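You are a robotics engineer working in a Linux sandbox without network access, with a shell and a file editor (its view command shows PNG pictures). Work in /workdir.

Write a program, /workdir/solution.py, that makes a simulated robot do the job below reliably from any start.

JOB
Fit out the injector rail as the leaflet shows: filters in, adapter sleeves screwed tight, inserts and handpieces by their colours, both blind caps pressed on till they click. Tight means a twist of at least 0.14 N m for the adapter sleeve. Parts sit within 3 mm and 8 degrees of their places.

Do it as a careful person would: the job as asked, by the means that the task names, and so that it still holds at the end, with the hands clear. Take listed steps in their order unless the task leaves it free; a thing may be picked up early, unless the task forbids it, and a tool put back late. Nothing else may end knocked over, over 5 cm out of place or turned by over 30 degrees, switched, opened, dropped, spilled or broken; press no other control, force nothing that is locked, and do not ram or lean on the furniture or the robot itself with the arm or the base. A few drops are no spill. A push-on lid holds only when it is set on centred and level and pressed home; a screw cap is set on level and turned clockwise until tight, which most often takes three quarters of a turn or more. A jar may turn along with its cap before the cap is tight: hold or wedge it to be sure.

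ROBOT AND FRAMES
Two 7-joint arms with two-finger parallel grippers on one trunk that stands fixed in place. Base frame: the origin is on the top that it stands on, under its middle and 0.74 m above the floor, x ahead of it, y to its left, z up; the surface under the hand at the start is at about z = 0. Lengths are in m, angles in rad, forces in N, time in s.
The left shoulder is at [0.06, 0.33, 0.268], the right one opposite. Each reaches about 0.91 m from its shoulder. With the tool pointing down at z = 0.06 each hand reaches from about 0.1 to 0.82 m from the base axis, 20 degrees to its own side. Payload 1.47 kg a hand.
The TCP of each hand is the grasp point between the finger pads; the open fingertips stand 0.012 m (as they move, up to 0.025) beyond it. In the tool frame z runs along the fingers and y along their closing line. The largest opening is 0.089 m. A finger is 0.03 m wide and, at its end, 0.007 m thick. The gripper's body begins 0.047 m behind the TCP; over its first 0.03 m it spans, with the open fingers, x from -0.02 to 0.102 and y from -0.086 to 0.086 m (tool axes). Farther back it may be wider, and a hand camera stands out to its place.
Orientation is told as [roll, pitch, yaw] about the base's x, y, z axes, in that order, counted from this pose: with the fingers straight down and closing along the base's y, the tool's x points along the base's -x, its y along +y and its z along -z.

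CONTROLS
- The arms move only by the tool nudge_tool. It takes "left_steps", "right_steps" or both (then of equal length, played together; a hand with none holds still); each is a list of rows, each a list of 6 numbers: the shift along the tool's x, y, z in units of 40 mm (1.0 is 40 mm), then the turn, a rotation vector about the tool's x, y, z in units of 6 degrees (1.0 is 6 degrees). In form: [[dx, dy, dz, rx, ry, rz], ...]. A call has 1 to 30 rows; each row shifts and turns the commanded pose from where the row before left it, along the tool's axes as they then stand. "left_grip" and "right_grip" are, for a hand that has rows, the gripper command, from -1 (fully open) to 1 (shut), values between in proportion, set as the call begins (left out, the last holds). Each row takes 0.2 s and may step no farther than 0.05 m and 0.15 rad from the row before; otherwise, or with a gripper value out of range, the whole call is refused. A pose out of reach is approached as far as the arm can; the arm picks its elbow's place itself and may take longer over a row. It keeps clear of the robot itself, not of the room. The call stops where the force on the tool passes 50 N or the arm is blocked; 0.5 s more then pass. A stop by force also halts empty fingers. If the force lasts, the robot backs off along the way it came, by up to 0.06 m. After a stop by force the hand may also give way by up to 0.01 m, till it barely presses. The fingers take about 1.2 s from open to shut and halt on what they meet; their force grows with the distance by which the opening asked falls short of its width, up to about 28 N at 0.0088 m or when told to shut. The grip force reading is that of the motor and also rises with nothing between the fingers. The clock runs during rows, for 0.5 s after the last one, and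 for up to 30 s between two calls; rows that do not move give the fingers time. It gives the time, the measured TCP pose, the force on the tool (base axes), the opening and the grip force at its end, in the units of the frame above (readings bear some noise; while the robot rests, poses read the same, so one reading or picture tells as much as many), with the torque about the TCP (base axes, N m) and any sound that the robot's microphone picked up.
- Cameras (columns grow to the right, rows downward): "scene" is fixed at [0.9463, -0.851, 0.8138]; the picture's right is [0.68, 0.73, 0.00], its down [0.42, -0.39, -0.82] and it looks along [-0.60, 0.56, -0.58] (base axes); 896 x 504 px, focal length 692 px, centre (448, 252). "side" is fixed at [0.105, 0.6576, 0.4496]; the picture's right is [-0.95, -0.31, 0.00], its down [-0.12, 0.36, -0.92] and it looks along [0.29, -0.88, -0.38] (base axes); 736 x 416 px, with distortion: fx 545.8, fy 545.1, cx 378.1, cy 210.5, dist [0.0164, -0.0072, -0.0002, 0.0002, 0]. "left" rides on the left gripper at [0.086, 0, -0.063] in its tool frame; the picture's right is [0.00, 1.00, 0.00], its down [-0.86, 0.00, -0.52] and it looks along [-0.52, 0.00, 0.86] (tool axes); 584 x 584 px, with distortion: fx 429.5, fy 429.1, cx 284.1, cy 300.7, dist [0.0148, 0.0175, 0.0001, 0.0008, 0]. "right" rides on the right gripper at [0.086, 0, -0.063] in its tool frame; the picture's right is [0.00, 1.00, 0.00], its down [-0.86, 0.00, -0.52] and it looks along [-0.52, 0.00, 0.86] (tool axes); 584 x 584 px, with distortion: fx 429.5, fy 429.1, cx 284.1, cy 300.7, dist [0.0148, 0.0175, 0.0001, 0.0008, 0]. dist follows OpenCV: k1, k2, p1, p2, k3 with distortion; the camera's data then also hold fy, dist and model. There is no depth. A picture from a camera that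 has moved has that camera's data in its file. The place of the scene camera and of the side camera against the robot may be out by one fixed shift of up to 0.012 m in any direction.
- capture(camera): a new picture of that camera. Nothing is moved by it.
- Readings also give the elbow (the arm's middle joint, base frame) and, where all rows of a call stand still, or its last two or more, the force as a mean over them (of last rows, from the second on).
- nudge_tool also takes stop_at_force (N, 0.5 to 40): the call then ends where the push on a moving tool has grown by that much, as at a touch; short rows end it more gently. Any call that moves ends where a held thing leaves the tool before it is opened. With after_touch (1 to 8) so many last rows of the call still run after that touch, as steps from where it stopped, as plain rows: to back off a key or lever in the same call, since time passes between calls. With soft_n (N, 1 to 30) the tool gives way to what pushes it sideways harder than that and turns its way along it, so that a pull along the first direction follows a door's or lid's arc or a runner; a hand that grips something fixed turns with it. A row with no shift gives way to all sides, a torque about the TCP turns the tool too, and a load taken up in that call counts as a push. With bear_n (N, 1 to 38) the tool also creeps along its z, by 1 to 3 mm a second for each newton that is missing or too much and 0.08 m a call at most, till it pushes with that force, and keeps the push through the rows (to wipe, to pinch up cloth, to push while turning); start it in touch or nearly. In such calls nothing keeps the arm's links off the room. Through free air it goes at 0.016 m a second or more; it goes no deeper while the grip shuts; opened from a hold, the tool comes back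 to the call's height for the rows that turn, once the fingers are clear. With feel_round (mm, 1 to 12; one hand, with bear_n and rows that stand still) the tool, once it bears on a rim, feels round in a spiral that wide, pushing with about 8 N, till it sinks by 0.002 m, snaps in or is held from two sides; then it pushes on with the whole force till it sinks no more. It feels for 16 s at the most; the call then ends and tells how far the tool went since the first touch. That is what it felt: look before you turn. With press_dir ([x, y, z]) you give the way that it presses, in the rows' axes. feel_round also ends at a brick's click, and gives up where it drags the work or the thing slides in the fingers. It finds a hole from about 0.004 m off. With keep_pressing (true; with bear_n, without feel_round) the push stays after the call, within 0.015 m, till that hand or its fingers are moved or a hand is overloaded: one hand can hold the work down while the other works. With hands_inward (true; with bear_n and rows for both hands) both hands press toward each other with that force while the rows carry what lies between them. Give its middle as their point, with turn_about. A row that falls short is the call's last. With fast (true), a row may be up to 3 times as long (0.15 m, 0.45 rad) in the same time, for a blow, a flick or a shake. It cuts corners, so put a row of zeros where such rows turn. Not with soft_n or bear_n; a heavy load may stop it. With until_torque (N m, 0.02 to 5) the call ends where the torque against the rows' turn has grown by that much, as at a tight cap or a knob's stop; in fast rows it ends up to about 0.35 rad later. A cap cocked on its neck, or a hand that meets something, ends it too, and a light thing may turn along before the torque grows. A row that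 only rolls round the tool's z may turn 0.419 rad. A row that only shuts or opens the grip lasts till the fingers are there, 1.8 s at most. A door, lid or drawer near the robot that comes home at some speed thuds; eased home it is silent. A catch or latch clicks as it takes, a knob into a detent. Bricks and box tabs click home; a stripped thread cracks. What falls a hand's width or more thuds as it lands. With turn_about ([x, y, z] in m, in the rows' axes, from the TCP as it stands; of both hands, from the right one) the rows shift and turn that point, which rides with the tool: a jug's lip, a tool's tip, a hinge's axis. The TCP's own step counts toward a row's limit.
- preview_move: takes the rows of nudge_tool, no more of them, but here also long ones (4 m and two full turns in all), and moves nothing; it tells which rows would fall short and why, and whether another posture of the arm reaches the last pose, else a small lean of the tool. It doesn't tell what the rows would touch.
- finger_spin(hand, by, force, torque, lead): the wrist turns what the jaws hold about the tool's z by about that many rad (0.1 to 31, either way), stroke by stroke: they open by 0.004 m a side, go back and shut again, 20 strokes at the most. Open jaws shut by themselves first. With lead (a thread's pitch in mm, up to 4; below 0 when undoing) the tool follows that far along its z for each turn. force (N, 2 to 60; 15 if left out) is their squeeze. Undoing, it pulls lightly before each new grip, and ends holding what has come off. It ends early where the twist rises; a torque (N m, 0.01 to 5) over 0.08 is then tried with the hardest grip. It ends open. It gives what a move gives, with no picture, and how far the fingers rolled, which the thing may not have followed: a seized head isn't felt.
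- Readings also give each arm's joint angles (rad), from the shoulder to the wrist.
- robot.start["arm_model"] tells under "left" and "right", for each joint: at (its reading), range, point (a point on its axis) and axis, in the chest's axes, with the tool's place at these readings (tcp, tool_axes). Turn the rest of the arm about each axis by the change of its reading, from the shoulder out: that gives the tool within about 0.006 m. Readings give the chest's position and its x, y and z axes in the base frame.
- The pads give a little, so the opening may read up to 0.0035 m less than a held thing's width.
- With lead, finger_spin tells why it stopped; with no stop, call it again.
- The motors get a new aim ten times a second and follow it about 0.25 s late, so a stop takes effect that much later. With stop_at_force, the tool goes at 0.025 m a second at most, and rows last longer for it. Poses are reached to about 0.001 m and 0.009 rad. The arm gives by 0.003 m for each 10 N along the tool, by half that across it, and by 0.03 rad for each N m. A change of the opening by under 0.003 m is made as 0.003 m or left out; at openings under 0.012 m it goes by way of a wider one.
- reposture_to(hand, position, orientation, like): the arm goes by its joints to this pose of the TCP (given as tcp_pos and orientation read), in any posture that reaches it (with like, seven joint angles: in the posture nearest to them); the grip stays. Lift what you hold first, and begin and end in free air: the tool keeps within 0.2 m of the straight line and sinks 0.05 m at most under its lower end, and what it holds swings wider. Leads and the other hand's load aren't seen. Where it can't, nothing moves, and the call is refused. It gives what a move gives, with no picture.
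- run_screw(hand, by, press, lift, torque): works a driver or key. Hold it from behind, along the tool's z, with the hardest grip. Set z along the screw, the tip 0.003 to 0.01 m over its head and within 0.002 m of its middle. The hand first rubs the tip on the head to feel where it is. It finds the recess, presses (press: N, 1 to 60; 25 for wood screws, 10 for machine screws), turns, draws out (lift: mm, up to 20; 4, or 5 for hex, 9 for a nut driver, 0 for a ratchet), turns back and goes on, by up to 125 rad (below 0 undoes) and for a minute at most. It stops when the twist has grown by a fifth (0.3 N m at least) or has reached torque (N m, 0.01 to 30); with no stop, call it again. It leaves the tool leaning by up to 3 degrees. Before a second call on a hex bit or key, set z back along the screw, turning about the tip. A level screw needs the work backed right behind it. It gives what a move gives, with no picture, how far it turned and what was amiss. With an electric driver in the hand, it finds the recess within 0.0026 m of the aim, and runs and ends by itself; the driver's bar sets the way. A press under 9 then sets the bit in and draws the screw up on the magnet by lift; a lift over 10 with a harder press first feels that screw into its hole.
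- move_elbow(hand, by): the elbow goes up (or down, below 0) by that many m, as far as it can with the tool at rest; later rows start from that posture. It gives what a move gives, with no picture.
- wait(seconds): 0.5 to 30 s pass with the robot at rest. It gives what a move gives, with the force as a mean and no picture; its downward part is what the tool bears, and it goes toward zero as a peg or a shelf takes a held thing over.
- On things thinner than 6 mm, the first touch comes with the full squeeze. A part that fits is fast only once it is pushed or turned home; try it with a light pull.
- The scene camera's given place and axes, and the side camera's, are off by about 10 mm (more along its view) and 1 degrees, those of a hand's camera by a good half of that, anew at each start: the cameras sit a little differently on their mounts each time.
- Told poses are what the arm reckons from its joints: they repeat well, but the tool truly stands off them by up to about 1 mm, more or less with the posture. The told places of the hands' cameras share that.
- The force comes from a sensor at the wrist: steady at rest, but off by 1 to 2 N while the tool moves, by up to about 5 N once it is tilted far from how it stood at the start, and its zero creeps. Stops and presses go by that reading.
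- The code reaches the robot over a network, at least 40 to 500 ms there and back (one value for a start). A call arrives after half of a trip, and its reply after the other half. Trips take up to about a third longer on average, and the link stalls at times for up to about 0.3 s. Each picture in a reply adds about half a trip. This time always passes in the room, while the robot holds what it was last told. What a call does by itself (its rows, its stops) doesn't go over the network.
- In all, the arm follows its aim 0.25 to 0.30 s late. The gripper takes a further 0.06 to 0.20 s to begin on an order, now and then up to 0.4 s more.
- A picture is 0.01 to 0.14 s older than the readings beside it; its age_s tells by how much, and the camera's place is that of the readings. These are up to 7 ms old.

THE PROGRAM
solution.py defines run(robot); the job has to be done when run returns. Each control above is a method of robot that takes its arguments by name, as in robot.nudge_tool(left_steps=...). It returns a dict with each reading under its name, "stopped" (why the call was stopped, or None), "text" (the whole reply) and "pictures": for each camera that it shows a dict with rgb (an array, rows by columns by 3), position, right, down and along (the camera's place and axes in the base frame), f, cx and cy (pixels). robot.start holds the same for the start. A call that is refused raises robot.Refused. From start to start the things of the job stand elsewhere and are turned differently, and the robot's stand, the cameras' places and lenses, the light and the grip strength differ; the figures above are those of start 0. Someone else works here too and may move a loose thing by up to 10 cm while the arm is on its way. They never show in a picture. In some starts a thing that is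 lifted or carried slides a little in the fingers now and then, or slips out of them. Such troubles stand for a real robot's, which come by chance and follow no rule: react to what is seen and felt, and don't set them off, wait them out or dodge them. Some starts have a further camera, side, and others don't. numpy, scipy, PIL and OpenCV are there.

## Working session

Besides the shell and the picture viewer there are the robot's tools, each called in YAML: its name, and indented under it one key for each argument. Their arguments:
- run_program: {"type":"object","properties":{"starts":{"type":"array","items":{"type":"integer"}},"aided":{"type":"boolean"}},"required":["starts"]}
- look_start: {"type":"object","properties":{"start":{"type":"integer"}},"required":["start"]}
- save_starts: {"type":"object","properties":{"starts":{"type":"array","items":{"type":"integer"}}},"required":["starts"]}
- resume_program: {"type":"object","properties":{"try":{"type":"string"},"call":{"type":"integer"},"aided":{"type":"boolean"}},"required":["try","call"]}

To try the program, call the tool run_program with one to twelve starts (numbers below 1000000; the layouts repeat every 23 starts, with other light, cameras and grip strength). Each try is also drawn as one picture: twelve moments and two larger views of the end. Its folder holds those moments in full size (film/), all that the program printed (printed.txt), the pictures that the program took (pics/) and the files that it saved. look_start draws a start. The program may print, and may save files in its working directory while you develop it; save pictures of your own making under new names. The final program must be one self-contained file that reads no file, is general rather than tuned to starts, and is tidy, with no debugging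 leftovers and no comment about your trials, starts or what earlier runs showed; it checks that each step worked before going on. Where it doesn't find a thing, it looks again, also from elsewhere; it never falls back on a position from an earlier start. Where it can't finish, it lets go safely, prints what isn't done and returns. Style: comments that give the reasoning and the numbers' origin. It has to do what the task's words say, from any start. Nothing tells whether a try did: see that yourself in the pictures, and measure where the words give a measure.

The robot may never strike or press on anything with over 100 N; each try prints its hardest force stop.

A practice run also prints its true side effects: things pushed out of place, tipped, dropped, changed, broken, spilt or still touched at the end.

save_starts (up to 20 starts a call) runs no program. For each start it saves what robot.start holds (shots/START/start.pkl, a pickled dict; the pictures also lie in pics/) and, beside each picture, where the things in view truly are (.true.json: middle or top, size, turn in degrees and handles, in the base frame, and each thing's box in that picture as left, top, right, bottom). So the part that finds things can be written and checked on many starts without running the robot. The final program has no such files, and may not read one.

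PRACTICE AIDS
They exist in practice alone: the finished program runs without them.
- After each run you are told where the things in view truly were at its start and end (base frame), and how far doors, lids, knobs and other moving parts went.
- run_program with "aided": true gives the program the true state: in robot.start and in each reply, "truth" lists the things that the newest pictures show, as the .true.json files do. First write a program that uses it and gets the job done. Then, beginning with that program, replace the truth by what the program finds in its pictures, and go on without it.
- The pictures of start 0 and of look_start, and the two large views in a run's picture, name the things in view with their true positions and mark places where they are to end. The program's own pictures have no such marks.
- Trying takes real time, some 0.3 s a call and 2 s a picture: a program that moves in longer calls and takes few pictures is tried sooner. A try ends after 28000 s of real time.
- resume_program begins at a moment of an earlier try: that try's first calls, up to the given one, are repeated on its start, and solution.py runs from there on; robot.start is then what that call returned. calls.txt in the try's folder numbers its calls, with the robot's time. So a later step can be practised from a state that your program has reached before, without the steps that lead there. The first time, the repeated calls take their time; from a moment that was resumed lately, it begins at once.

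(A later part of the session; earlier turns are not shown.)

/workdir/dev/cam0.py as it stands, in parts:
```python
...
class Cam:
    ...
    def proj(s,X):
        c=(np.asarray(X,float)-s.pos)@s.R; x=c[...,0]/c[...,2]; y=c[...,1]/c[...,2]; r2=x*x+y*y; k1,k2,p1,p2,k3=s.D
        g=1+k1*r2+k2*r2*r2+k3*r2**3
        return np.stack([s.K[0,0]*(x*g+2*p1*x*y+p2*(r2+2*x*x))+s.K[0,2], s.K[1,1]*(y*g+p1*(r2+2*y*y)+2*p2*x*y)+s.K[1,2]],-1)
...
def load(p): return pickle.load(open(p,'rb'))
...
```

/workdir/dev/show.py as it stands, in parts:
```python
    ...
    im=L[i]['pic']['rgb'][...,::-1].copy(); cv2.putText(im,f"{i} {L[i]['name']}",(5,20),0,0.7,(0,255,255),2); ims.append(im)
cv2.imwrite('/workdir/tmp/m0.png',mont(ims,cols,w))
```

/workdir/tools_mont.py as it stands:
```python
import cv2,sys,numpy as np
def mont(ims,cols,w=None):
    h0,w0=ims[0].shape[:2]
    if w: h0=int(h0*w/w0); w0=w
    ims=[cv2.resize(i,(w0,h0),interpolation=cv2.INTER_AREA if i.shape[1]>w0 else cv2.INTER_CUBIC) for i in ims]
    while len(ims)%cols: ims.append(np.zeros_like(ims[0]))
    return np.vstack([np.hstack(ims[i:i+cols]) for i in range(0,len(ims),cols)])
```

run_program:
  starts: [1,2,3,5,7,10,13,15,19,22]

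```text
start 1: the program ran to its end; ended at 80 s after 52 calls; force stops 0; side effects: none; picture: runs/009_start1/film.png
truly, at the start (base frame, m): ceramic filter middle [0.395, 0.201, 0.016], turned -90.0 degrees; red insert middle [0.298, -0.383, 0.013], turned -117.0 degrees; red-banded handpiece middle [0.382, -0.389, 0.063], turned -180.0 degrees; ceramic filter middle [0.395, 0.157, 0.016], turned -90.0 degrees; blue insert middle [0.184, -0.349, 0.013], turned -123.0 degrees; blue-banded handpiece middle [0.382, -0.493, 0.066], turned -180.0 degrees; ceramic filter middle [0.395, 0.113, 0.016], turned -90.0 degrees; green insert middle [0.305, -0.491, 0.013], turned -115.0 degrees; green-banded handpiece middle [0.385, -0.337, 0.066], turned -180.0 degrees; ceramic filter middle [0.395, 0.069, 0.016], turned -90.0 degrees; yellow insert middle [0.154, -0.418, 0.013], turned -67.0 degrees; yellow-banded handpiece middle [0.382, -0.441, 0.06], turned -180.0 degrees; adapter sleeve middle [0.236, 0.11, 0.022], turned -53.0 degrees; adapter sleeve middle [0.145, 0.153, 0.022], turned -105.0 degrees; adapter sleeve middle [0.327, 0.036, 0.022], turned -75.0 degrees; adapter sleeve middle [0.316, 0.189, 0.022], turned -117.0 degrees
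truly, at the end (base frame, m): ceramic filter middle [0.395, 0.201, 0.016], turned -90.0 degrees; red insert middle [0.298, -0.383, 0.013], turned -117.0 degrees; red-banded handpiece middle [0.382, -0.389, 0.063], turned -180.0 degrees; ceramic filter middle [0.395, 0.157, 0.016], turned -90.0 degrees; blue insert middle [0.184, -0.349, 0.013], turned -123.0 degrees; blue-banded handpiece middle [0.382, -0.493, 0.066], turned -180.0 degrees; ceramic filter middle [0.395, 0.113, 0.016], turned -90.0 degrees; green insert middle [0.305, -0.491, 0.013], turned -115.0 degrees; green-banded handpiece middle [0.385, -0.337, 0.066], turned -180.0 degrees; ceramic filter middle [0.395, 0.069, 0.016], turned -90.0 degrees; yellow insert middle [0.154, -0.418, 0.013], turned -67.0 degrees; yellow-banded handpiece middle [0.382, -0.441, 0.06], turned -180.0 degrees; adapter sleeve middle [0.236, 0.11, 0.022], turned -53.0 degrees; adapter sleeve middle [0.145, 0.153, 0.022], turned -105.0 degrees; adapter sleeve middle [0.327, 0.036, 0.022], turned -75.0 degrees; adapter sleeve middle [0.316, 0.189, 0.022], turned -117.0 degrees

start 2: the program ran to its end; ended at 76 s after 52 calls; force stops 0; side effects: none; picture: runs/009_start2/film.png
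truly, at the start (base frame, m): ceramic filter middle [0.395, 0.201, 0.016], turned -90.0 degrees; red insert middle [0.315, -0.398, 0.013], turned -108.0 degrees; red-banded handpiece middle [0.382, -0.389, 0.063], turned -180.0 degrees; ceramic filter middle [0.395, 0.157, 0.016], turned -90.0 degrees; blue insert middle [0.259, -0.394, 0.013], turned -107.0 degrees; blue-banded handpiece middle [0.382, -0.493, 0.066], turned -180.0 degrees; ceramic filter middle [0.395, 0.113, 0.016], turned -90.0 degrees; green insert middle [0.3, -0.507, 0.013], turned -99.0 degrees; green-banded handpiece middle [0.385, -0.337, 0.066], turned -180.0 degrees; ceramic filter middle [0.395, 0.069, 0.016], turned -90.0 degrees; yellow insert middle [0.169, -0.427, 0.013], turned -54.0 degrees; yellow-banded handpiece middle [0.382, -0.441, 0.06], turned -180.0 degrees; adapter sleeve middle [0.172, 0.012, 0.022], turned -56.0 degrees; adapter sleeve middle [0.243, 0.102, 0.022], turned -92.0 degrees; adapter sleeve middle [0.338, 0.008, 0.022], turned -80.0 degrees; adapter sleeve middle [0.316, 0.098, 0.022], turned -89.0 degrees
truly, at the end (base frame, m): ceramic filter middle [0.395, 0.201, 0.016], turned -90.0 degrees; red insert middle [0.315, -0.398, 0.013], turned -108.0 degrees; red-banded handpiece middle [0.382, -0.389, 0.063], turned -180.0 degrees; ceramic filter middle [0.395, 0.157, 0.016], turned -90.0 degrees; blue insert middle [0.259, -0.394, 0.013], turned -107.0 degrees; blue-banded handpiece middle [0.382, -0.493, 0.066], turned -180.0 degrees; ceramic filter middle [0.395, 0.113, 0.016], turned -90.0 degrees; green insert middle [0.3, -0.507, 0.013], turned -99.0 degrees; green-banded handpiece middle [0.385, -0.337, 0.066], turned -180.0 degrees; ceramic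 filter middle [0.395, 0.069, 0.016], turned -90.0 degrees; yellow insert middle [0.169, -0.427, 0.013], turned -54.0 degrees; yellow-banded handpiece middle [0.382, -0.441, 0.06], turned -180.0 degrees; adapter sleeve middle [0.172, 0.012, 0.022], turned -56.0 degrees; adapter sleeve middle [0.243, 0.102, 0.022], turned -92.0 degrees; adapter sleeve middle [0.338, 0.008, 0.022], turned -80.0 degrees; adapter sleeve middle [0.316, 0.098, 0.022], turned -89.0 degrees

start 3: the program ran to its end; ended at 77 s after 52 calls; force stops 0; side effects: none; picture: runs/009_start3/film.png
truly, at the start (base frame, m): ceramic filter middle [0.395, 0.201, 0.016], turned -90.0 degrees; red insert middle [0.299, -0.383, 0.013], turned -89.0 degrees; red-banded handpiece middle [0.382, -0.389, 0.063], turned -180.0 degrees; ceramic filter middle [0.395, 0.157, 0.016], turned -90.0 degrees; blue insert middle [0.232, -0.336, 0.013], turned -114.0 degrees; blue-banded handpiece middle [0.382, -0.493, 0.066], turned 180.0 degrees; ceramic filter middle [0.395, 0.113, 0.016], turned -90.0 degrees; green insert middle [0.2, -0.396, 0.013], turned -80.0 degrees; green-banded handpiece middle [0.385, -0.337, 0.066], turned -180.0 degrees; ceramic filter middle [0.395, 0.069, 0.016], turned -90.0 degrees; yellow insert middle [0.239, -0.485, 0.013], turned -51.0 degrees; yellow-banded handpiece middle [0.382, -0.441, 0.06], turned -180.0 degrees; adapter sleeve middle [0.185, 0.144, 0.022], turned -96.0 degrees; adapter sleeve middle [0.247, 0.107, 0.022], turned -82.0 degrees; adapter sleeve middle [0.355, -0.011, 0.022], turned -78.0 degrees; adapter sleeve middle [0.313, 0.213, 0.022], turned -73.0 degrees
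truly, at the end (base frame, m): ceramic filter middle [0.395, 0.201, 0.016], turned -90.0 degrees; red insert middle [0.299, -0.383, 0.013], turned -89.0 degrees; red-banded handpiece middle [0.382, -0.389, 0.063], turned -180.0 degrees; ceramic filter middle [0.395, 0.157, 0.016], turned -90.0 degrees; blue insert middle [0.232, -0.336, 0.013], turned -114.0 degrees; blue-banded handpiece middle [0.382, -0.493, 0.066], turned 180.0 degrees; ceramic filter middle [0.395, 0.113, 0.016], turned -90.0 degrees; green insert middle [0.2, -0.396, 0.013], turned -80.0 degrees; green-banded handpiece middle [0.385, -0.337, 0.066], turned -180.0 degrees; ceramic filter middle [0.395, 0.069, 0.016], turned -90.0 degrees; yellow insert middle [0.239, -0.485, 0.013], turned -51.0 degrees; yellow-banded handpiece middle [0.382, -0.441, 0.06], turned -180.0 degrees; adapter sleeve middle [0.185, 0.144, 0.022], turned -96.0 degrees; adapter sleeve middle [0.247, 0.107, 0.022], turned -82.0 degrees; adapter sleeve middle [0.355, -0.011, 0.022], turned -78.0 degrees; adapter sleeve middle [0.313, 0.213, 0.022], turned -73.0 degrees

start 5: the program ran to its end; ended at 84 s after 52 calls; force stops 0; side effects: none; picture: runs/009_start5/film.png
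truly, at the start (base frame, m): ceramic filter middle [0.395, 0.201, 0.016], turned -90.0 degrees; red insert middle [0.195, -0.329, 0.013], turned -99.0 degrees; red-banded handpiece middle [0.382, -0.389, 0.063], turned -180.0 degrees; ceramic filter middle [0.395, 0.157, 0.016], turned -90.0 degrees; blue insert middle [0.258, -0.364, 0.013], turned -99.0 degrees; blue-banded handpiece middle [0.382, -0.493, 0.066], turned 180.0 degrees; ceramic filter middle [0.395, 0.113, 0.016], turned -90.0 degrees; green insert middle [0.302, -0.465, 0.013], turned -121.0 degrees; green-banded handpiece middle [0.385, -0.337, 0.066], turned -180.0 degrees; ceramic filter middle [0.395, 0.069, 0.016], turned -90.0 degrees; yellow insert middle [0.135, -0.402, 0.013], turned -129.0 degrees; yellow-banded handpiece middle [0.382, -0.441, 0.06], turned -180.0 degrees; adapter sleeve middle [0.239, 0.078, 0.022], turned -80.0 degrees; adapter sleeve middle [0.145, 0.05, 0.022], turned -106.0 degrees; adapter sleeve middle [0.324, 0.07, 0.022], turned -102.0 degrees; adapter sleeve middle [0.325, 0.141, 0.022], turned -102.0 degrees
truly, at the end (base frame, m): ceramic filter middle [0.395, 0.201, 0.016], turned -90.0 degrees; red insert middle [0.195, -0.329, 0.013], turned -99.0 degrees; red-banded handpiece middle [0.382, -0.389, 0.063], turned -180.0 degrees; ceramic filter middle [0.395, 0.157, 0.016], turned -90.0 degrees; blue insert middle [0.258, -0.364, 0.013], turned -99.0 degrees; blue-banded handpiece middle [0.382, -0.493, 0.066], turned 180.0 degrees; ceramic filter middle [0.395, 0.113, 0.016], turned -90.0 degrees; green insert middle [0.302, -0.465, 0.013], turned -121.0 degrees; green-banded handpiece middle [0.385, -0.337, 0.066], turned -180.0 degrees; ceramic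 filter middle [0.395, 0.069, 0.016], turned -90.0 degrees; yellow insert middle [0.135, -0.402, 0.013], turned -129.0 degrees; yellow-banded handpiece middle [0.382, -0.441, 0.06], turned -180.0 degrees; adapter sleeve middle [0.239, 0.078, 0.022], turned -80.0 degrees; adapter sleeve middle [0.145, 0.05, 0.022], turned -106.0 degrees; adapter sleeve middle [0.324, 0.07, 0.022], turned -102.0 degrees; adapter sleeve middle [0.325, 0.141, 0.022], turned -102.0 degrees

start 7: the program ran to its end; ended at 81 s after 52 calls; force stops 0; side effects: none; picture: runs/009_start7/film.png
truly, at the start (base frame, m): ceramic filter middle [0.395, 0.201, 0.016], turned -90.0 degrees; red insert middle [0.307, -0.4, 0.013], turned -111.0 degrees; red-banded handpiece middle [0.382, -0.389, 0.063], turned -180.0 degrees; ceramic filter middle [0.395, 0.156, 0.016], turned -79.0 degrees; blue insert middle [0.183, -0.381, 0.013], turned -99.0 degrees; blue-banded handpiece middle [0.382, -0.493, 0.066], turned 180.0 degrees; ceramic filter middle [0.395, 0.113, 0.016], turned -90.0 degrees; green insert middle [0.317, -0.46, 0.013], turned -111.0 degrees; green-banded handpiece middle [0.385, -0.337, 0.066], turned -180.0 degrees; ceramic filter middle [0.395, 0.069, 0.016], turned -90.0 degrees; yellow insert middle [0.16, -0.466, 0.013], turned -109.0 degrees; yellow-banded handpiece middle [0.382, -0.441, 0.06], turned -180.0 degrees; adapter sleeve middle [0.153, 0.021, 0.022], turned -85.0 degrees; adapter sleeve middle [0.207, 0.143, 0.022], turned -116.0 degrees; adapter sleeve middle [0.251, 0.058, 0.022], turned -71.0 degrees; adapter sleeve middle [0.326, 0.075, 0.022], turned -82.0 degrees
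truly, at the end (base frame, m): ceramic filter middle [0.395, 0.201, 0.016], turned -90.0 degrees; red insert middle [0.307, -0.4, 0.013], turned -111.0 degrees; red-banded handpiece middle [0.382, -0.389, 0.063], turned -180.0 degrees; ceramic filter middle [0.395, 0.156, 0.016], turned -79.0 degrees; blue insert middle [0.183, -0.381, 0.013], turned -99.0 degrees; blue-banded handpiece middle [0.382, -0.493, 0.066], turned 180.0 degrees; ceramic filter middle [0.395, 0.113, 0.016], turned -90.0 degrees; green insert middle [0.317, -0.46, 0.013], turned -111.0 degrees; green-banded handpiece middle [0.385, -0.337, 0.066], turned -180.0 degrees; ceramic filter middle [0.395, 0.069, 0.016], turned -90.0 degrees; yellow insert middle [0.16, -0.466, 0.013], turned -109.0 degrees; yellow-banded handpiece middle [0.382, -0.441, 0.06], turned -180.0 degrees; adapter sleeve middle [0.153, 0.021, 0.022], turned -85.0 degrees; adapter sleeve middle [0.207, 0.143, 0.022], turned -116.0 degrees; adapter sleeve middle [0.251, 0.058, 0.022], turned -71.0 degrees; adapter sleeve middle [0.326, 0.075, 0.022], turned -82.0 degrees

start 10: the program ran to its end; ended at 74 s after 52 calls; force stops 0; side effects: none; picture: runs/009_start10/film.png
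truly, at the start (base frame, m): ceramic filter middle [0.395, 0.201, 0.016], turned -90.0 degrees; red insert middle [0.184, -0.413, 0.013], turned -79.0 degrees; red-banded handpiece middle [0.382, -0.389, 0.063], turned -180.0 degrees; ceramic filter middle [0.395, 0.157, 0.016], turned -90.0 degrees; blue insert middle [0.322, -0.325, 0.013], turned -113.0 degrees; blue-banded handpiece middle [0.382, -0.493, 0.066], turned 180.0 degrees; ceramic filter middle [0.395, 0.113, 0.016], turned -90.0 degrees; green insert middle [0.315, -0.435, 0.013], turned -87.0 degrees; green-banded handpiece middle [0.385, -0.337, 0.066], turned -180.0 degrees; ceramic filter middle [0.395, 0.069, 0.016], turned -90.0 degrees; yellow insert middle [0.251, -0.481, 0.013], turned -90.0 degrees; yellow-banded handpiece middle [0.382, -0.441, 0.06], turned -180.0 degrees; adapter sleeve middle [0.376, -0.022, 0.022], turned -68.0 degrees; adapter sleeve middle [0.164, 0.094, 0.022], turned -116.0 degrees; adapter sleeve middle [0.275, 0.116, 0.022], turned -56.0 degrees; adapter sleeve middle [0.333, 0.136, 0.022], turned -111.0 degrees
truly, at the end (base frame, m): ceramic filter middle [0.395, 0.201, 0.016], turned -90.0 degrees; red insert middle [0.184, -0.413, 0.013], turned -79.0 degrees; red-banded handpiece middle [0.382, -0.389, 0.063], turned -180.0 degrees; ceramic filter middle [0.395, 0.157, 0.016], turned -90.0 degrees; blue insert middle [0.322, -0.325, 0.013], turned -113.0 degrees; blue-banded handpiece middle [0.382, -0.493, 0.066], turned 180.0 degrees; ceramic filter middle [0.395, 0.113, 0.016], turned -90.0 degrees; green insert middle [0.315, -0.435, 0.013], turned -87.0 degrees; green-banded handpiece middle [0.385, -0.337, 0.066], turned -180.0 degrees;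 ceramic filter middle [0.395, 0.069, 0.016], turned -90.0 degrees; yellow insert middle [0.251, -0.481, 0.013], turned -90.0 degrees; yellow-banded handpiece middle [0.382, -0.441, 0.06], turned -180.0 degrees; adapter sleeve middle [0.376, -0.022, 0.022], turned -68.0 degrees; adapter sleeve middle [0.164, 0.094, 0.022], turned -116.0 degrees; adapter sleeve middle [0.275, 0.116, 0.022], turned -56.0 degrees; adapter sleeve middle [0.333, 0.136, 0.022], turned -111.0 degrees

start 13: the program ran to its end; ended at 98 s after 52 calls; force stops 0; side effects: none; picture: runs/009_start13/film.png
truly, at the start (base frame, m): ceramic filter middle [0.395, 0.201, 0.016], turned -90.0 degrees; red insert middle [0.304, -0.364, 0.013], turned -58.0 degrees; red-banded handpiece middle [0.382, -0.389, 0.063], turned -180.0 degrees; ceramic filter middle [0.395, 0.157, 0.016], turned -90.0 degrees; blue insert middle [0.195, -0.295, 0.013], turned -128.0 degrees; blue-banded handpiece middle [0.382, -0.493, 0.066], turned 180.0 degrees; ceramic filter middle [0.395, 0.113, 0.016], turned -90.0 degrees; green insert middle [0.183, -0.358, 0.013], turned -125.0 degrees; green-banded handpiece middle [0.385, -0.337, 0.066], turned -180.0 degrees; ceramic filter middle [0.395, 0.069, 0.016], turned -90.0 degrees; yellow insert middle [0.134, -0.419, 0.013], turned -92.0 degrees; yellow-banded handpiece middle [0.382, -0.441, 0.06], turned -180.0 degrees; adapter sleeve middle [0.154, 0.086, 0.022], turned -111.0 degrees; adapter sleeve middle [0.266, 0.111, 0.022], turned -112.0 degrees; adapter sleeve middle [0.389, -0.032, 0.022], turned -54.0 degrees; adapter sleeve middle [0.335, 0.217, 0.022], turned -81.0 degrees
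truly, at the end (base frame, m): ceramic filter middle [0.395, 0.201, 0.016], turned -90.0 degrees; red insert middle [0.304, -0.364, 0.013], turned -58.0 degrees; red-banded handpiece middle [0.382, -0.389, 0.063], turned -180.0 degrees; ceramic filter middle [0.395, 0.157, 0.016], turned -90.0 degrees; blue insert middle [0.195, -0.295, 0.013], turned -128.0 degrees; blue-banded handpiece middle [0.382, -0.493, 0.066], turned 180.0 degrees; ceramic filter middle [0.395, 0.113, 0.016], turned -90.0 degrees; green insert middle [0.183, -0.358, 0.013], turned -125.0 degrees; green-banded handpiece middle [0.385, -0.337, 0.066], turned -180.0 degrees; ceramic filter middle [0.395, 0.069, 0.016], turned -90.0 degrees; yellow insert middle [0.134, -0.419, 0.013], turned -92.0 degrees; yellow-banded handpiece middle [0.382, -0.441, 0.06], turned -180.0 degrees; adapter sleeve middle [0.154, 0.086, 0.022], turned -111.0 degrees; adapter sleeve middle [0.266, 0.111, 0.022], turned -112.0 degrees; adapter sleeve middle [0.389, -0.032, 0.022], turned -54.0 degrees; adapter sleeve middle [0.335, 0.217, 0.022], turned -81.0 degrees

start 15: the program ran to its end; ended at 81 s after 52 calls; force stops 0; side effects: none; picture: runs/009_start15/film.png
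truly, at the start (base frame, m): ceramic filter middle [0.395, 0.201, 0.016], turned -90.0 degrees; red insert middle [0.298, -0.389, 0.013], turned -60.0 degrees; red-banded handpiece middle [0.382, -0.389, 0.063], turned -180.0 degrees; ceramic filter middle [0.395, 0.157, 0.016], turned -90.0 degrees; blue insert middle [0.194, -0.428, 0.013], turned -105.0 degrees; blue-banded handpiece middle [0.382, -0.493, 0.066], turned -180.0 degrees; ceramic filter middle [0.395, 0.113, 0.016], turned -90.0 degrees; green insert middle [0.309, -0.461, 0.013], turned -74.0 degrees; green-banded handpiece middle [0.385, -0.337, 0.066], turned -180.0 degrees; ceramic filter middle [0.395, 0.069, 0.016], turned -90.0 degrees; yellow insert middle [0.125, -0.472, 0.013], turned -111.0 degrees; yellow-banded handpiece middle [0.382, -0.441, 0.06], turned -180.0 degrees; adapter sleeve middle [0.145, 0.036, 0.022], turned -116.0 degrees; adapter sleeve middle [0.166, 0.14, 0.022], turned -81.0 degrees; adapter sleeve middle [0.329, 0.072, 0.022], turned -112.0 degrees; adapter sleeve middle [0.268, 0.16, 0.022], turned -101.0 degrees
truly, at the end (base frame, m): ceramic filter middle [0.395, 0.201, 0.016], turned -90.0 degrees; red insert middle [0.298, -0.389, 0.013], turned -60.0 degrees; red-banded handpiece middle [0.382, -0.389, 0.063], turned -180.0 degrees; ceramic filter middle [0.395, 0.157, 0.016], turned -90.0 degrees; blue insert middle [0.194, -0.428, 0.013], turned -105.0 degrees; blue-banded handpiece middle [0.382, -0.493, 0.066], turned -180.0 degrees; ceramic filter middle [0.395, 0.113, 0.016], turned -90.0 degrees; green insert middle [0.309, -0.461, 0.013], turned -74.0 degrees; green-banded handpiece middle [0.385, -0.337, 0.066], turned -180.0 degrees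; ceramic filter middle [0.395, 0.069, 0.016], turned -90.0 degrees; yellow insert middle [0.125, -0.472, 0.013], turned -111.0 degrees; yellow-banded handpiece middle [0.382, -0.441, 0.06], turned -180.0 degrees; adapter sleeve middle [0.145, 0.036, 0.022], turned -116.0 degrees; adapter sleeve middle [0.166, 0.14, 0.022], turned -81.0 degrees; adapter sleeve middle [0.329, 0.072, 0.022], turned -112.0 degrees; adapter sleeve middle [0.268, 0.16, 0.022], turned -101.0 degrees

start 19: the program ran to its end; ended at 91 s after 52 calls; force stops 0; side effects: none; picture: runs/009_start19/film.png
truly, at the start (base frame, m): ceramic filter middle [0.395, 0.201, 0.016], turned -90.0 degrees; red insert middle [0.322, -0.308, 0.013], turned -80.0 degrees; red-banded handpiece middle [0.382, -0.389, 0.063], turned -180.0 degrees; ceramic filter middle [0.395, 0.157, 0.016], turned -90.0 degrees; blue insert middle [0.235, -0.395, 0.013], turned -102.0 degrees; blue-banded handpiece middle [0.382, -0.493, 0.066], turned -180.0 degrees; ceramic filter middle [0.395, 0.113, 0.016], turned -90.0 degrees; green insert middle [0.22, -0.334, 0.013], turned -57.0 degrees; green-banded handpiece middle [0.385, -0.337, 0.066], turned -180.0 degrees; ceramic filter middle [0.395, 0.069, 0.016], turned -90.0 degrees; yellow insert middle [0.316, -0.394, 0.013], turned -112.0 degrees; yellow-banded handpiece middle [0.382, -0.441, 0.06], turned -180.0 degrees; adapter sleeve middle [0.304, 0.051, 0.022], turned -82.0 degrees; adapter sleeve middle [0.126, 0.158, 0.022], turned -101.0 degrees; adapter sleeve middle [0.212, 0.046, 0.022], turned -69.0 degrees; adapter sleeve middle [0.274, 0.16, 0.022], turned -98.0 degrees
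truly, at the end (base frame, m): ceramic filter middle [0.395, 0.201, 0.016], turned -90.0 degrees; red insert middle [0.322, -0.308, 0.013], turned -80.0 degrees; red-banded handpiece middle [0.382, -0.389, 0.063], turned -180.0 degrees; ceramic filter middle [0.395, 0.157, 0.016], turned -90.0 degrees; blue insert middle [0.235, -0.395, 0.013], turned -102.0 degrees; blue-banded handpiece middle [0.382, -0.493, 0.066], turned -180.0 degrees; ceramic filter middle [0.395, 0.113, 0.016], turned -90.0 degrees; green insert middle [0.22, -0.334, 0.013], turned -57.0 degrees; green-banded handpiece middle [0.385, -0.337, 0.066], turned -180.0 degrees; ceramic filter middle [0.395, 0.069, 0.016], turned -90.0 degrees; yellow insert middle [0.316, -0.394, 0.013], turned -112.0 degrees; yellow-banded handpiece middle [0.382, -0.441, 0.06], turned -180.0 degrees; adapter sleeve middle [0.304, 0.051, 0.022], turned -82.0 degrees; adapter sleeve middle [0.126, 0.158, 0.022], turned -101.0 degrees; adapter sleeve middle [0.212, 0.046, 0.022], turned -69.0 degrees; adapter sleeve middle [0.274, 0.16, 0.022], turned -98.0 degrees

start 22: the program ran to its end; ended at 120 s after 72 calls; force stops 0; side effects: none; picture: runs/009_start22/film.png
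truly, at the start (base frame, m): ceramic filter middle [0.563, 0.287, 0.016], turned -135.0 degrees; red insert middle [0.126, -0.045, 0.013], turned -153.0 degrees; red-banded handpiece middle [0.136, -0.121, 0.063], turned 135.0 degrees; ceramic filter middle [0.532, 0.256, 0.016], turned -135.0 degrees; blue insert middle [0.039, 0.08, 0.013], turned -145.0 degrees; blue-banded handpiece middle [0.063, -0.194, 0.066], turned 135.0 degrees; ceramic filter middle [0.501, 0.225, 0.016], turned -135.0 degrees; green insert middle [0.062, -0.117, 0.013], turned -143.0 degrees; green-banded handpiece middle [0.175, -0.086, 0.066], turned 135.0 degrees; ceramic filter middle [0.47, 0.194, 0.016], turned -135.0 degrees; yellow insert middle [-0.088, 0.01, 0.013], turned -142.0 degrees; yellow-banded handpiece middle [0.1, -0.158, 0.06], turned 135.0 degrees; adapter sleeve middle [0.349, 0.39, 0.022], turned -119.0 degrees; adapter sleeve middle [0.421, 0.403, 0.022], turned -108.0 degrees; adapter sleeve middle [0.301, 0.321, 0.022], turned -150.0 degrees; adapter sleeve middle [0.406, 0.304, 0.022], turned -134.0 degrees
truly, at the end (base frame, m): ceramic filter middle [0.563, 0.287, 0.016], turned -135.0 degrees; red insert middle [0.126, -0.045, 0.013], turned -153.0 degrees; red-banded handpiece middle [0.136, -0.121, 0.063], turned 135.0 degrees; ceramic filter middle [0.532, 0.256, 0.016], turned -135.0 degrees; blue insert middle [0.039, 0.08, 0.013], turned -145.0 degrees; blue-banded handpiece middle [0.063, -0.194, 0.066], turned 135.0 degrees; ceramic filter middle [0.501, 0.225, 0.016], turned -135.0 degrees; green insert middle [0.062, -0.117, 0.013], turned -143.0 degrees; green-banded handpiece middle [0.175, -0.086, 0.066], turned 135.0 degrees; ceramic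 filter middle [0.47, 0.194, 0.016], turned -135.0 degrees; yellow insert middle [-0.088, 0.01, 0.013], turned -142.0 degrees; yellow-banded handpiece middle [0.1, -0.158, 0.06], turned 135.0 degrees; adapter sleeve middle [0.349, 0.39, 0.022], turned -119.0 degrees; adapter sleeve middle [0.421, 0.403, 0.022], turned -108.0 degrees; adapter sleeve middle [0.301, 0.321, 0.022], turned -150.0 degrees; adapter sleeve middle [0.406, 0.304, 0.022], turned -134.0 degrees
```

```bash
cd /workdir && grep -v tcp-cmd runs/009_start22/out.txt; python3 - <<'E'
import sys; sys.path.insert(0,'dev')
from cam0 import *
ims=[]
def ortho(c,z=0.0,res=0.002,x0=-0.15,x1=0.75,y0=-0.65,y1=0.55):
    xs=np.arange(x1,x0,-res); ys=np.arange(y1,y0,-res); X,Y=np.meshgrid(xs,ys,indexing='ij'); P=np.stack([X,Y,0*X+z],-1)
    u=c.proj(P).astype(np.float32); d=np.linalg.norm(u-[292,260],axis=-1); d[(u<0).any(-1)|(u>583).any(-1)|((u[...,1]>395)&(abs(u[...,0]-292)>150))|((P-c.pos)@c.R[:,2]<0.7*np.linalg.norm(P-c.pos,axis=-1))]=1e4
    return cv2.remap(c.rgb[...,::-1],u[...,0],u[...,1],1),d
for s in (1,2,3,5,7,10,13,15,22):
    L=load(f'runs/009_start{s}/log.pkl'); o=[ortho(Cam(l['pic'])) for l in L if l['name']=='survey']
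    k=np.argmin([a[1] for a in o],0); im=np.take_along_axis(np.array([a[0] for a in o]),k[None,...,None],0)[0]; im[np.min([a[1] for a in o],0)>9e3]=0
    cv2.putText(im,str(s),(5,20),0,0.7,(0,255,255),2); ims.append(im)
cv2.imwrite('tmp/m0.png',mont(ims,3))
E
```

```text
(no output)
```

View /workdir/tmp/m0.png

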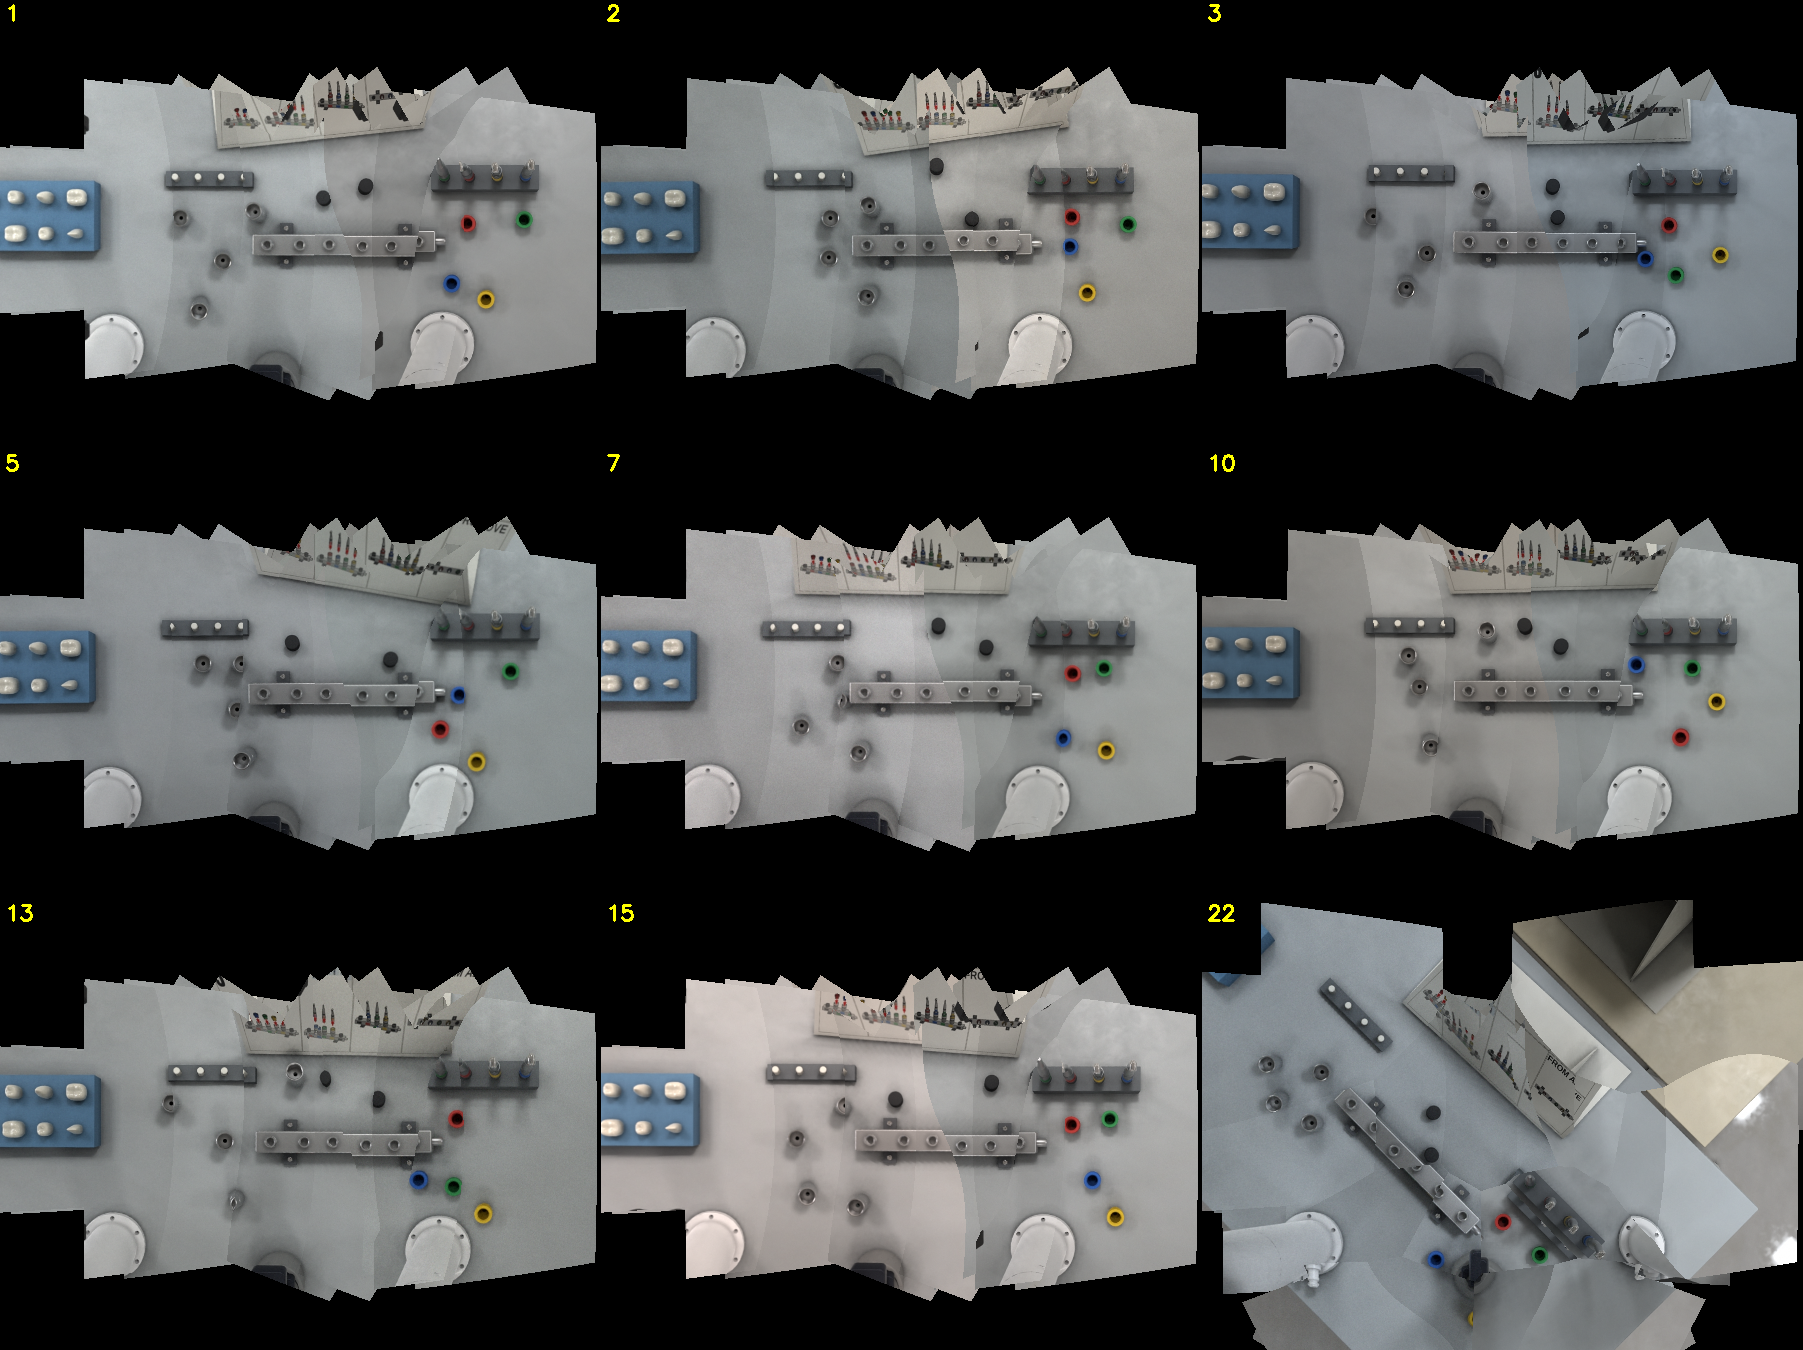

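```bash
cd /workdir && python3 - <<'E'
import sys; sys.path.insert(0,'dev')
from cam0 import *
L7=load('runs/007_start0/log.pkl'); L8=load('runs/008_start0/log.pkl')
def crop(l,x,y,h=110): return cv2.resize(cv2.getRectSubPix(l['pic']['rgb'][...,::-1].copy(),(2*h,2*h),(x,y)),(440,440),interpolation=cv2.INTER_CUBIC)
ims=[crop(L7[0],292,310),crop(L7[2],292,400),crop(L7[3],292,340),crop(L7[5],292,290),crop(L8[0],295,325),crop(L8[1],300,390),crop(L8[8],297,325),crop(L8[18],300,285),crop(L8[38],300,300,130),crop(L8[39],300,380,130),crop(L8[40],300,370),crop(L8[43],300,260,130)]
cv2.imwrite('tmp/m0.png',mont(ims,4))
E
```

```text
(no output)
```

View /workdir/tmp/m0.png

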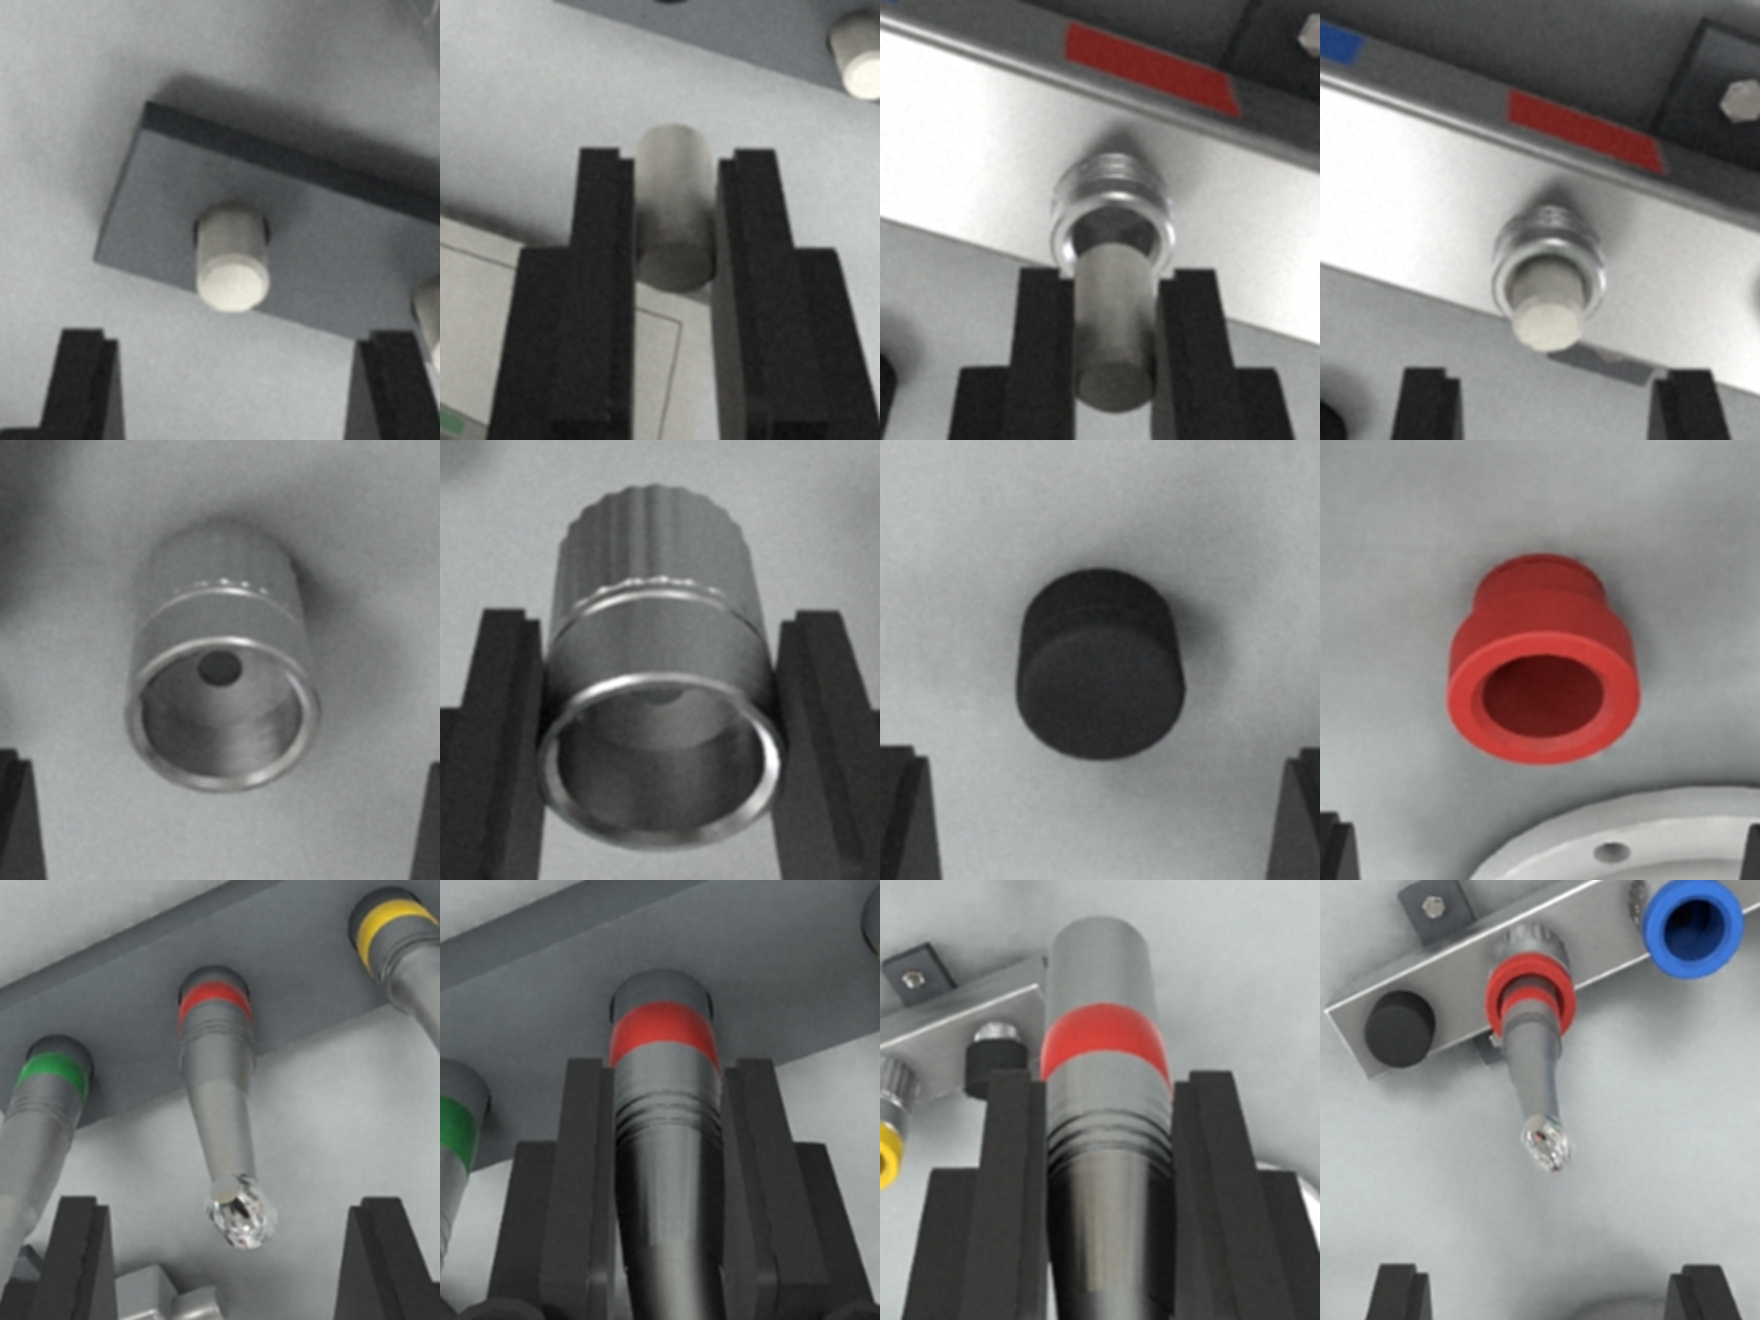

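```bash
cd /workdir && cat dev/ba1.py; python3 - <<'E'
import sys; sys.path.insert(0,'dev')
from cam0 import *
ims=[]
for s,k in ((1,4),(3,12),(13,4)):
    L=load(f'runs/009_start{s}/log.pkl'); ims+=[l['pic']['rgb'][...,::-1] for l in L[k:k+4]]
    print({k:v for k,v in L[k]['pic'].items() if k!='rgb'})
cv2.imwrite('tmp/m0.png',mont(ims,4,440))
E
```

```text
from cam0 import *
ids=list(range(5,20))
V={i:Cam(load(f'/workdir/runs/004_start0/v{i:02d}.pkl')['pic']) for i in ids}
G={i:ndi.gaussian_filter(V[i].rgb.astype(float).mean(2),0.6) for i in ids}
SAT={i:ndi.gaussian_filter(V[i].rgb.astype(float).max(2)-V[i].rgb.min(2),0.6) for i in ids}
P=dict(x=0.2646,y=-0.139,yaw=0.0,pitch=0.0595,zt=0.0455,rb=0.0065,zb=0.0445,rc=0.0077,lx=-0.019,lw=0.016,l0=0.0125,l1=0.029,c1x=.3185,c1y=-.1584,c2x=.3611,c2y=-.0849,cr=0.0125,ch=0.016,ly=0.,dz=0.)
names=list(P); x0=np.r_[np.load('/workdir/tmp/d0.npy'),list(P.values()),np.zeros(6*len(ids))]
def setup(x,i):
    k=ids.index(i); e=x[6+len(names)+6*k:][:6]; c=V[i].set(x[:6]); c.pos=c.pos+e[:3]; c.R=Rot.from_rotvec(e[3:]).as_matrix()@c.R; return c
def model(x,i):
    p=dict(zip(names,x[6:])); c=setup(x,i); Rz=Rot.from_euler('z',p['yaw']).as_matrix(); o=np.array([p['x'],p['y'],0]); out=[]
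    for k in range(6):
        y=(k-2.5)*p['pitch']
        X,T=circ([0,y,p['zb']],p['rb'],32); out.append(('bore',X@Rz.T+o,T@Rz.T))
        X,T=circ([0,y,p['zt']],p['rc'],32); out.append(('ch',X@Rz.T+o,T@Rz.T))
        if 1<=k<=4:
            y+=p['ly']
            q=[(p['lx'],y-p['lw'],p['l0']),(p['lx'],y+p['lw'],p['l0']),(p['lx'],y+p['lw'],p['l1']),(p['lx'],y-p['lw'],p['l1'])]
            for a in range(4):
                X,T=seg(q[a],q[(a+1)%4],8,0.2); out.append(('lab',X@Rz.T+o,T@Rz.T))
    for n in ('c1','c2'):
        X,T=cyl(c,[p[n+'x'],p[n+'y']],p['cr'],0,p['ch']); out.append(('cap',X,T))
    return c,out
x=x0.copy()
for it,reach in enumerate((4,3,2,2,1.5)):
    meas={}
    for i in ids:
        c,out=model(x,i); m=[]
        for kind,X,T in out:
            u,n=normals(c,X,T); d=X-c.pos; far=(d[:,:2]*(X[:,:2]-X[:,:2].mean(0))).sum(1)/np.linalg.norm(d[:,:2],axis=1)/np.linalg.norm(X[:,:2]-X[:,:2].mean(0),axis=1).clip(1e-6)
            q,s=search(SAT[i] if kind=='lab' else G[i],u,n,reach); ok=s>(6 if kind!='lab' else 10)
            ok&=~((u[:,1]>390)&((u[:,0]<140)|(u[:,0]>460)))
            if kind=='lab' and c.pos[0]>0.21: ok[:]=False
            if kind=='cap': ok&=hullmask(u)
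            if kind=='bore': ok&=far>0.1
            if kind=='ch': ok&=(it>1)
            m.append((q,n,ok))
        meas[i]=m
    def res(x):
        o=[]
        for i in ids:
            c,out=model(x,i); X=np.vstack([a[1] for a in out]); q,n,ok=[np.concatenate([m[k] for m in meas[i]]) for k in range(3)]
            o.append(((c.proj(X[ok])-q[ok])*n[ok]).sum(1)/0.3)
        e=x[6+len(names):].reshape(-1,6)/np.r_[[0.0003]*3,[0.001]*3]
        return np.concatenate(o),np.r_[e.ravel()*4,x[6+names.index('dz')]/1e-3]
    for _ in range(3):
        r,pr=res(x); J=np.array([(np.concatenate(res(x+1e-6*np.eye(len(x))[k]))-np.r_[r,pr])/1e-6 for k in range(len(x))]).T
        w=np.r_[1/np.sqrt(1+(r/1.5)**2),np.ones(len(pr))]
        x=x-np.linalg.solve((J*w[:,None]**2).T@J+np.eye(len(x))*1e3,(J*w[:,None]**2).T@np.r_[r,pr])
    print(x[:6],{k:round(v*1000,2) for k,v in zip(names,x[6:].tolist())},len(r),np.median(abs(r))*0.3)
print(x[6+len(names):].reshape(-1,6)*1000)
np.save('/workdir/tmp/ba1.npy',x)
ims=[]
for i in (6,8,12,17):
    c,out=model(x,i); ims.append(draw(c,np.vstack([c.proj(a[1])[m[2]] for a,m in zip(out,meas[i])]))[250:950])
cv2.imwrite('/workdir/tmp/m0.png',mont(ims,2,950))
{'position': array([ 0.1804, -0.1081,  0.2522]), 'right': array([ 0.3736,  0.9276, -0.0017]), 'down': array([ 0.7945, -0.3191,  0.5167]), 'along': array([ 0.4787, -0.1944, -0.8562]), 'f': 429.5, 'cx': 284.1, 'cy': 300.7, 'fy': 429.1, 'dist': array([0.0148, 0.0175, 0.0001, 0.0008, 0.    ]), 'model': 'radial', 'age_s': 0.084}
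{'position': array([ 0.2576, -0.2234,  0.2494]), 'right': array([-0.9997,  0.0252, -0.0002]), 'down': array([0.0215, 0.8571, 0.5149]), 'along': array([ 0.0132,  0.5146, -0.8573]), 'f': 429.5, 'cx': 284.1, 'cy': 300.7, 'fy': 429.1, 'dist': array([0.0148, 0.0175, 0.0001, 0.0008, 0.    ]), 'model': 'radial', 'age_s': 0.034}
{'position': array([ 0.1799, -0.1082,  0.253 ]), 'right': array([ 0.3729,  0.9279, -0.0041]), 'down': array([ 0.7943, -0.317 ,  0.5183]), 'along': array([ 0.4796, -0.1965, -0.8552]), 'f': 429.5, 'cx': 284.1, 'cy': 300.7, 'fy': 429.1, 'dist': array([0.0148, 0.0175, 0.0001, 0.0008, 0.    ]), 'model': 'radial', 'age_s': 0.097}
```

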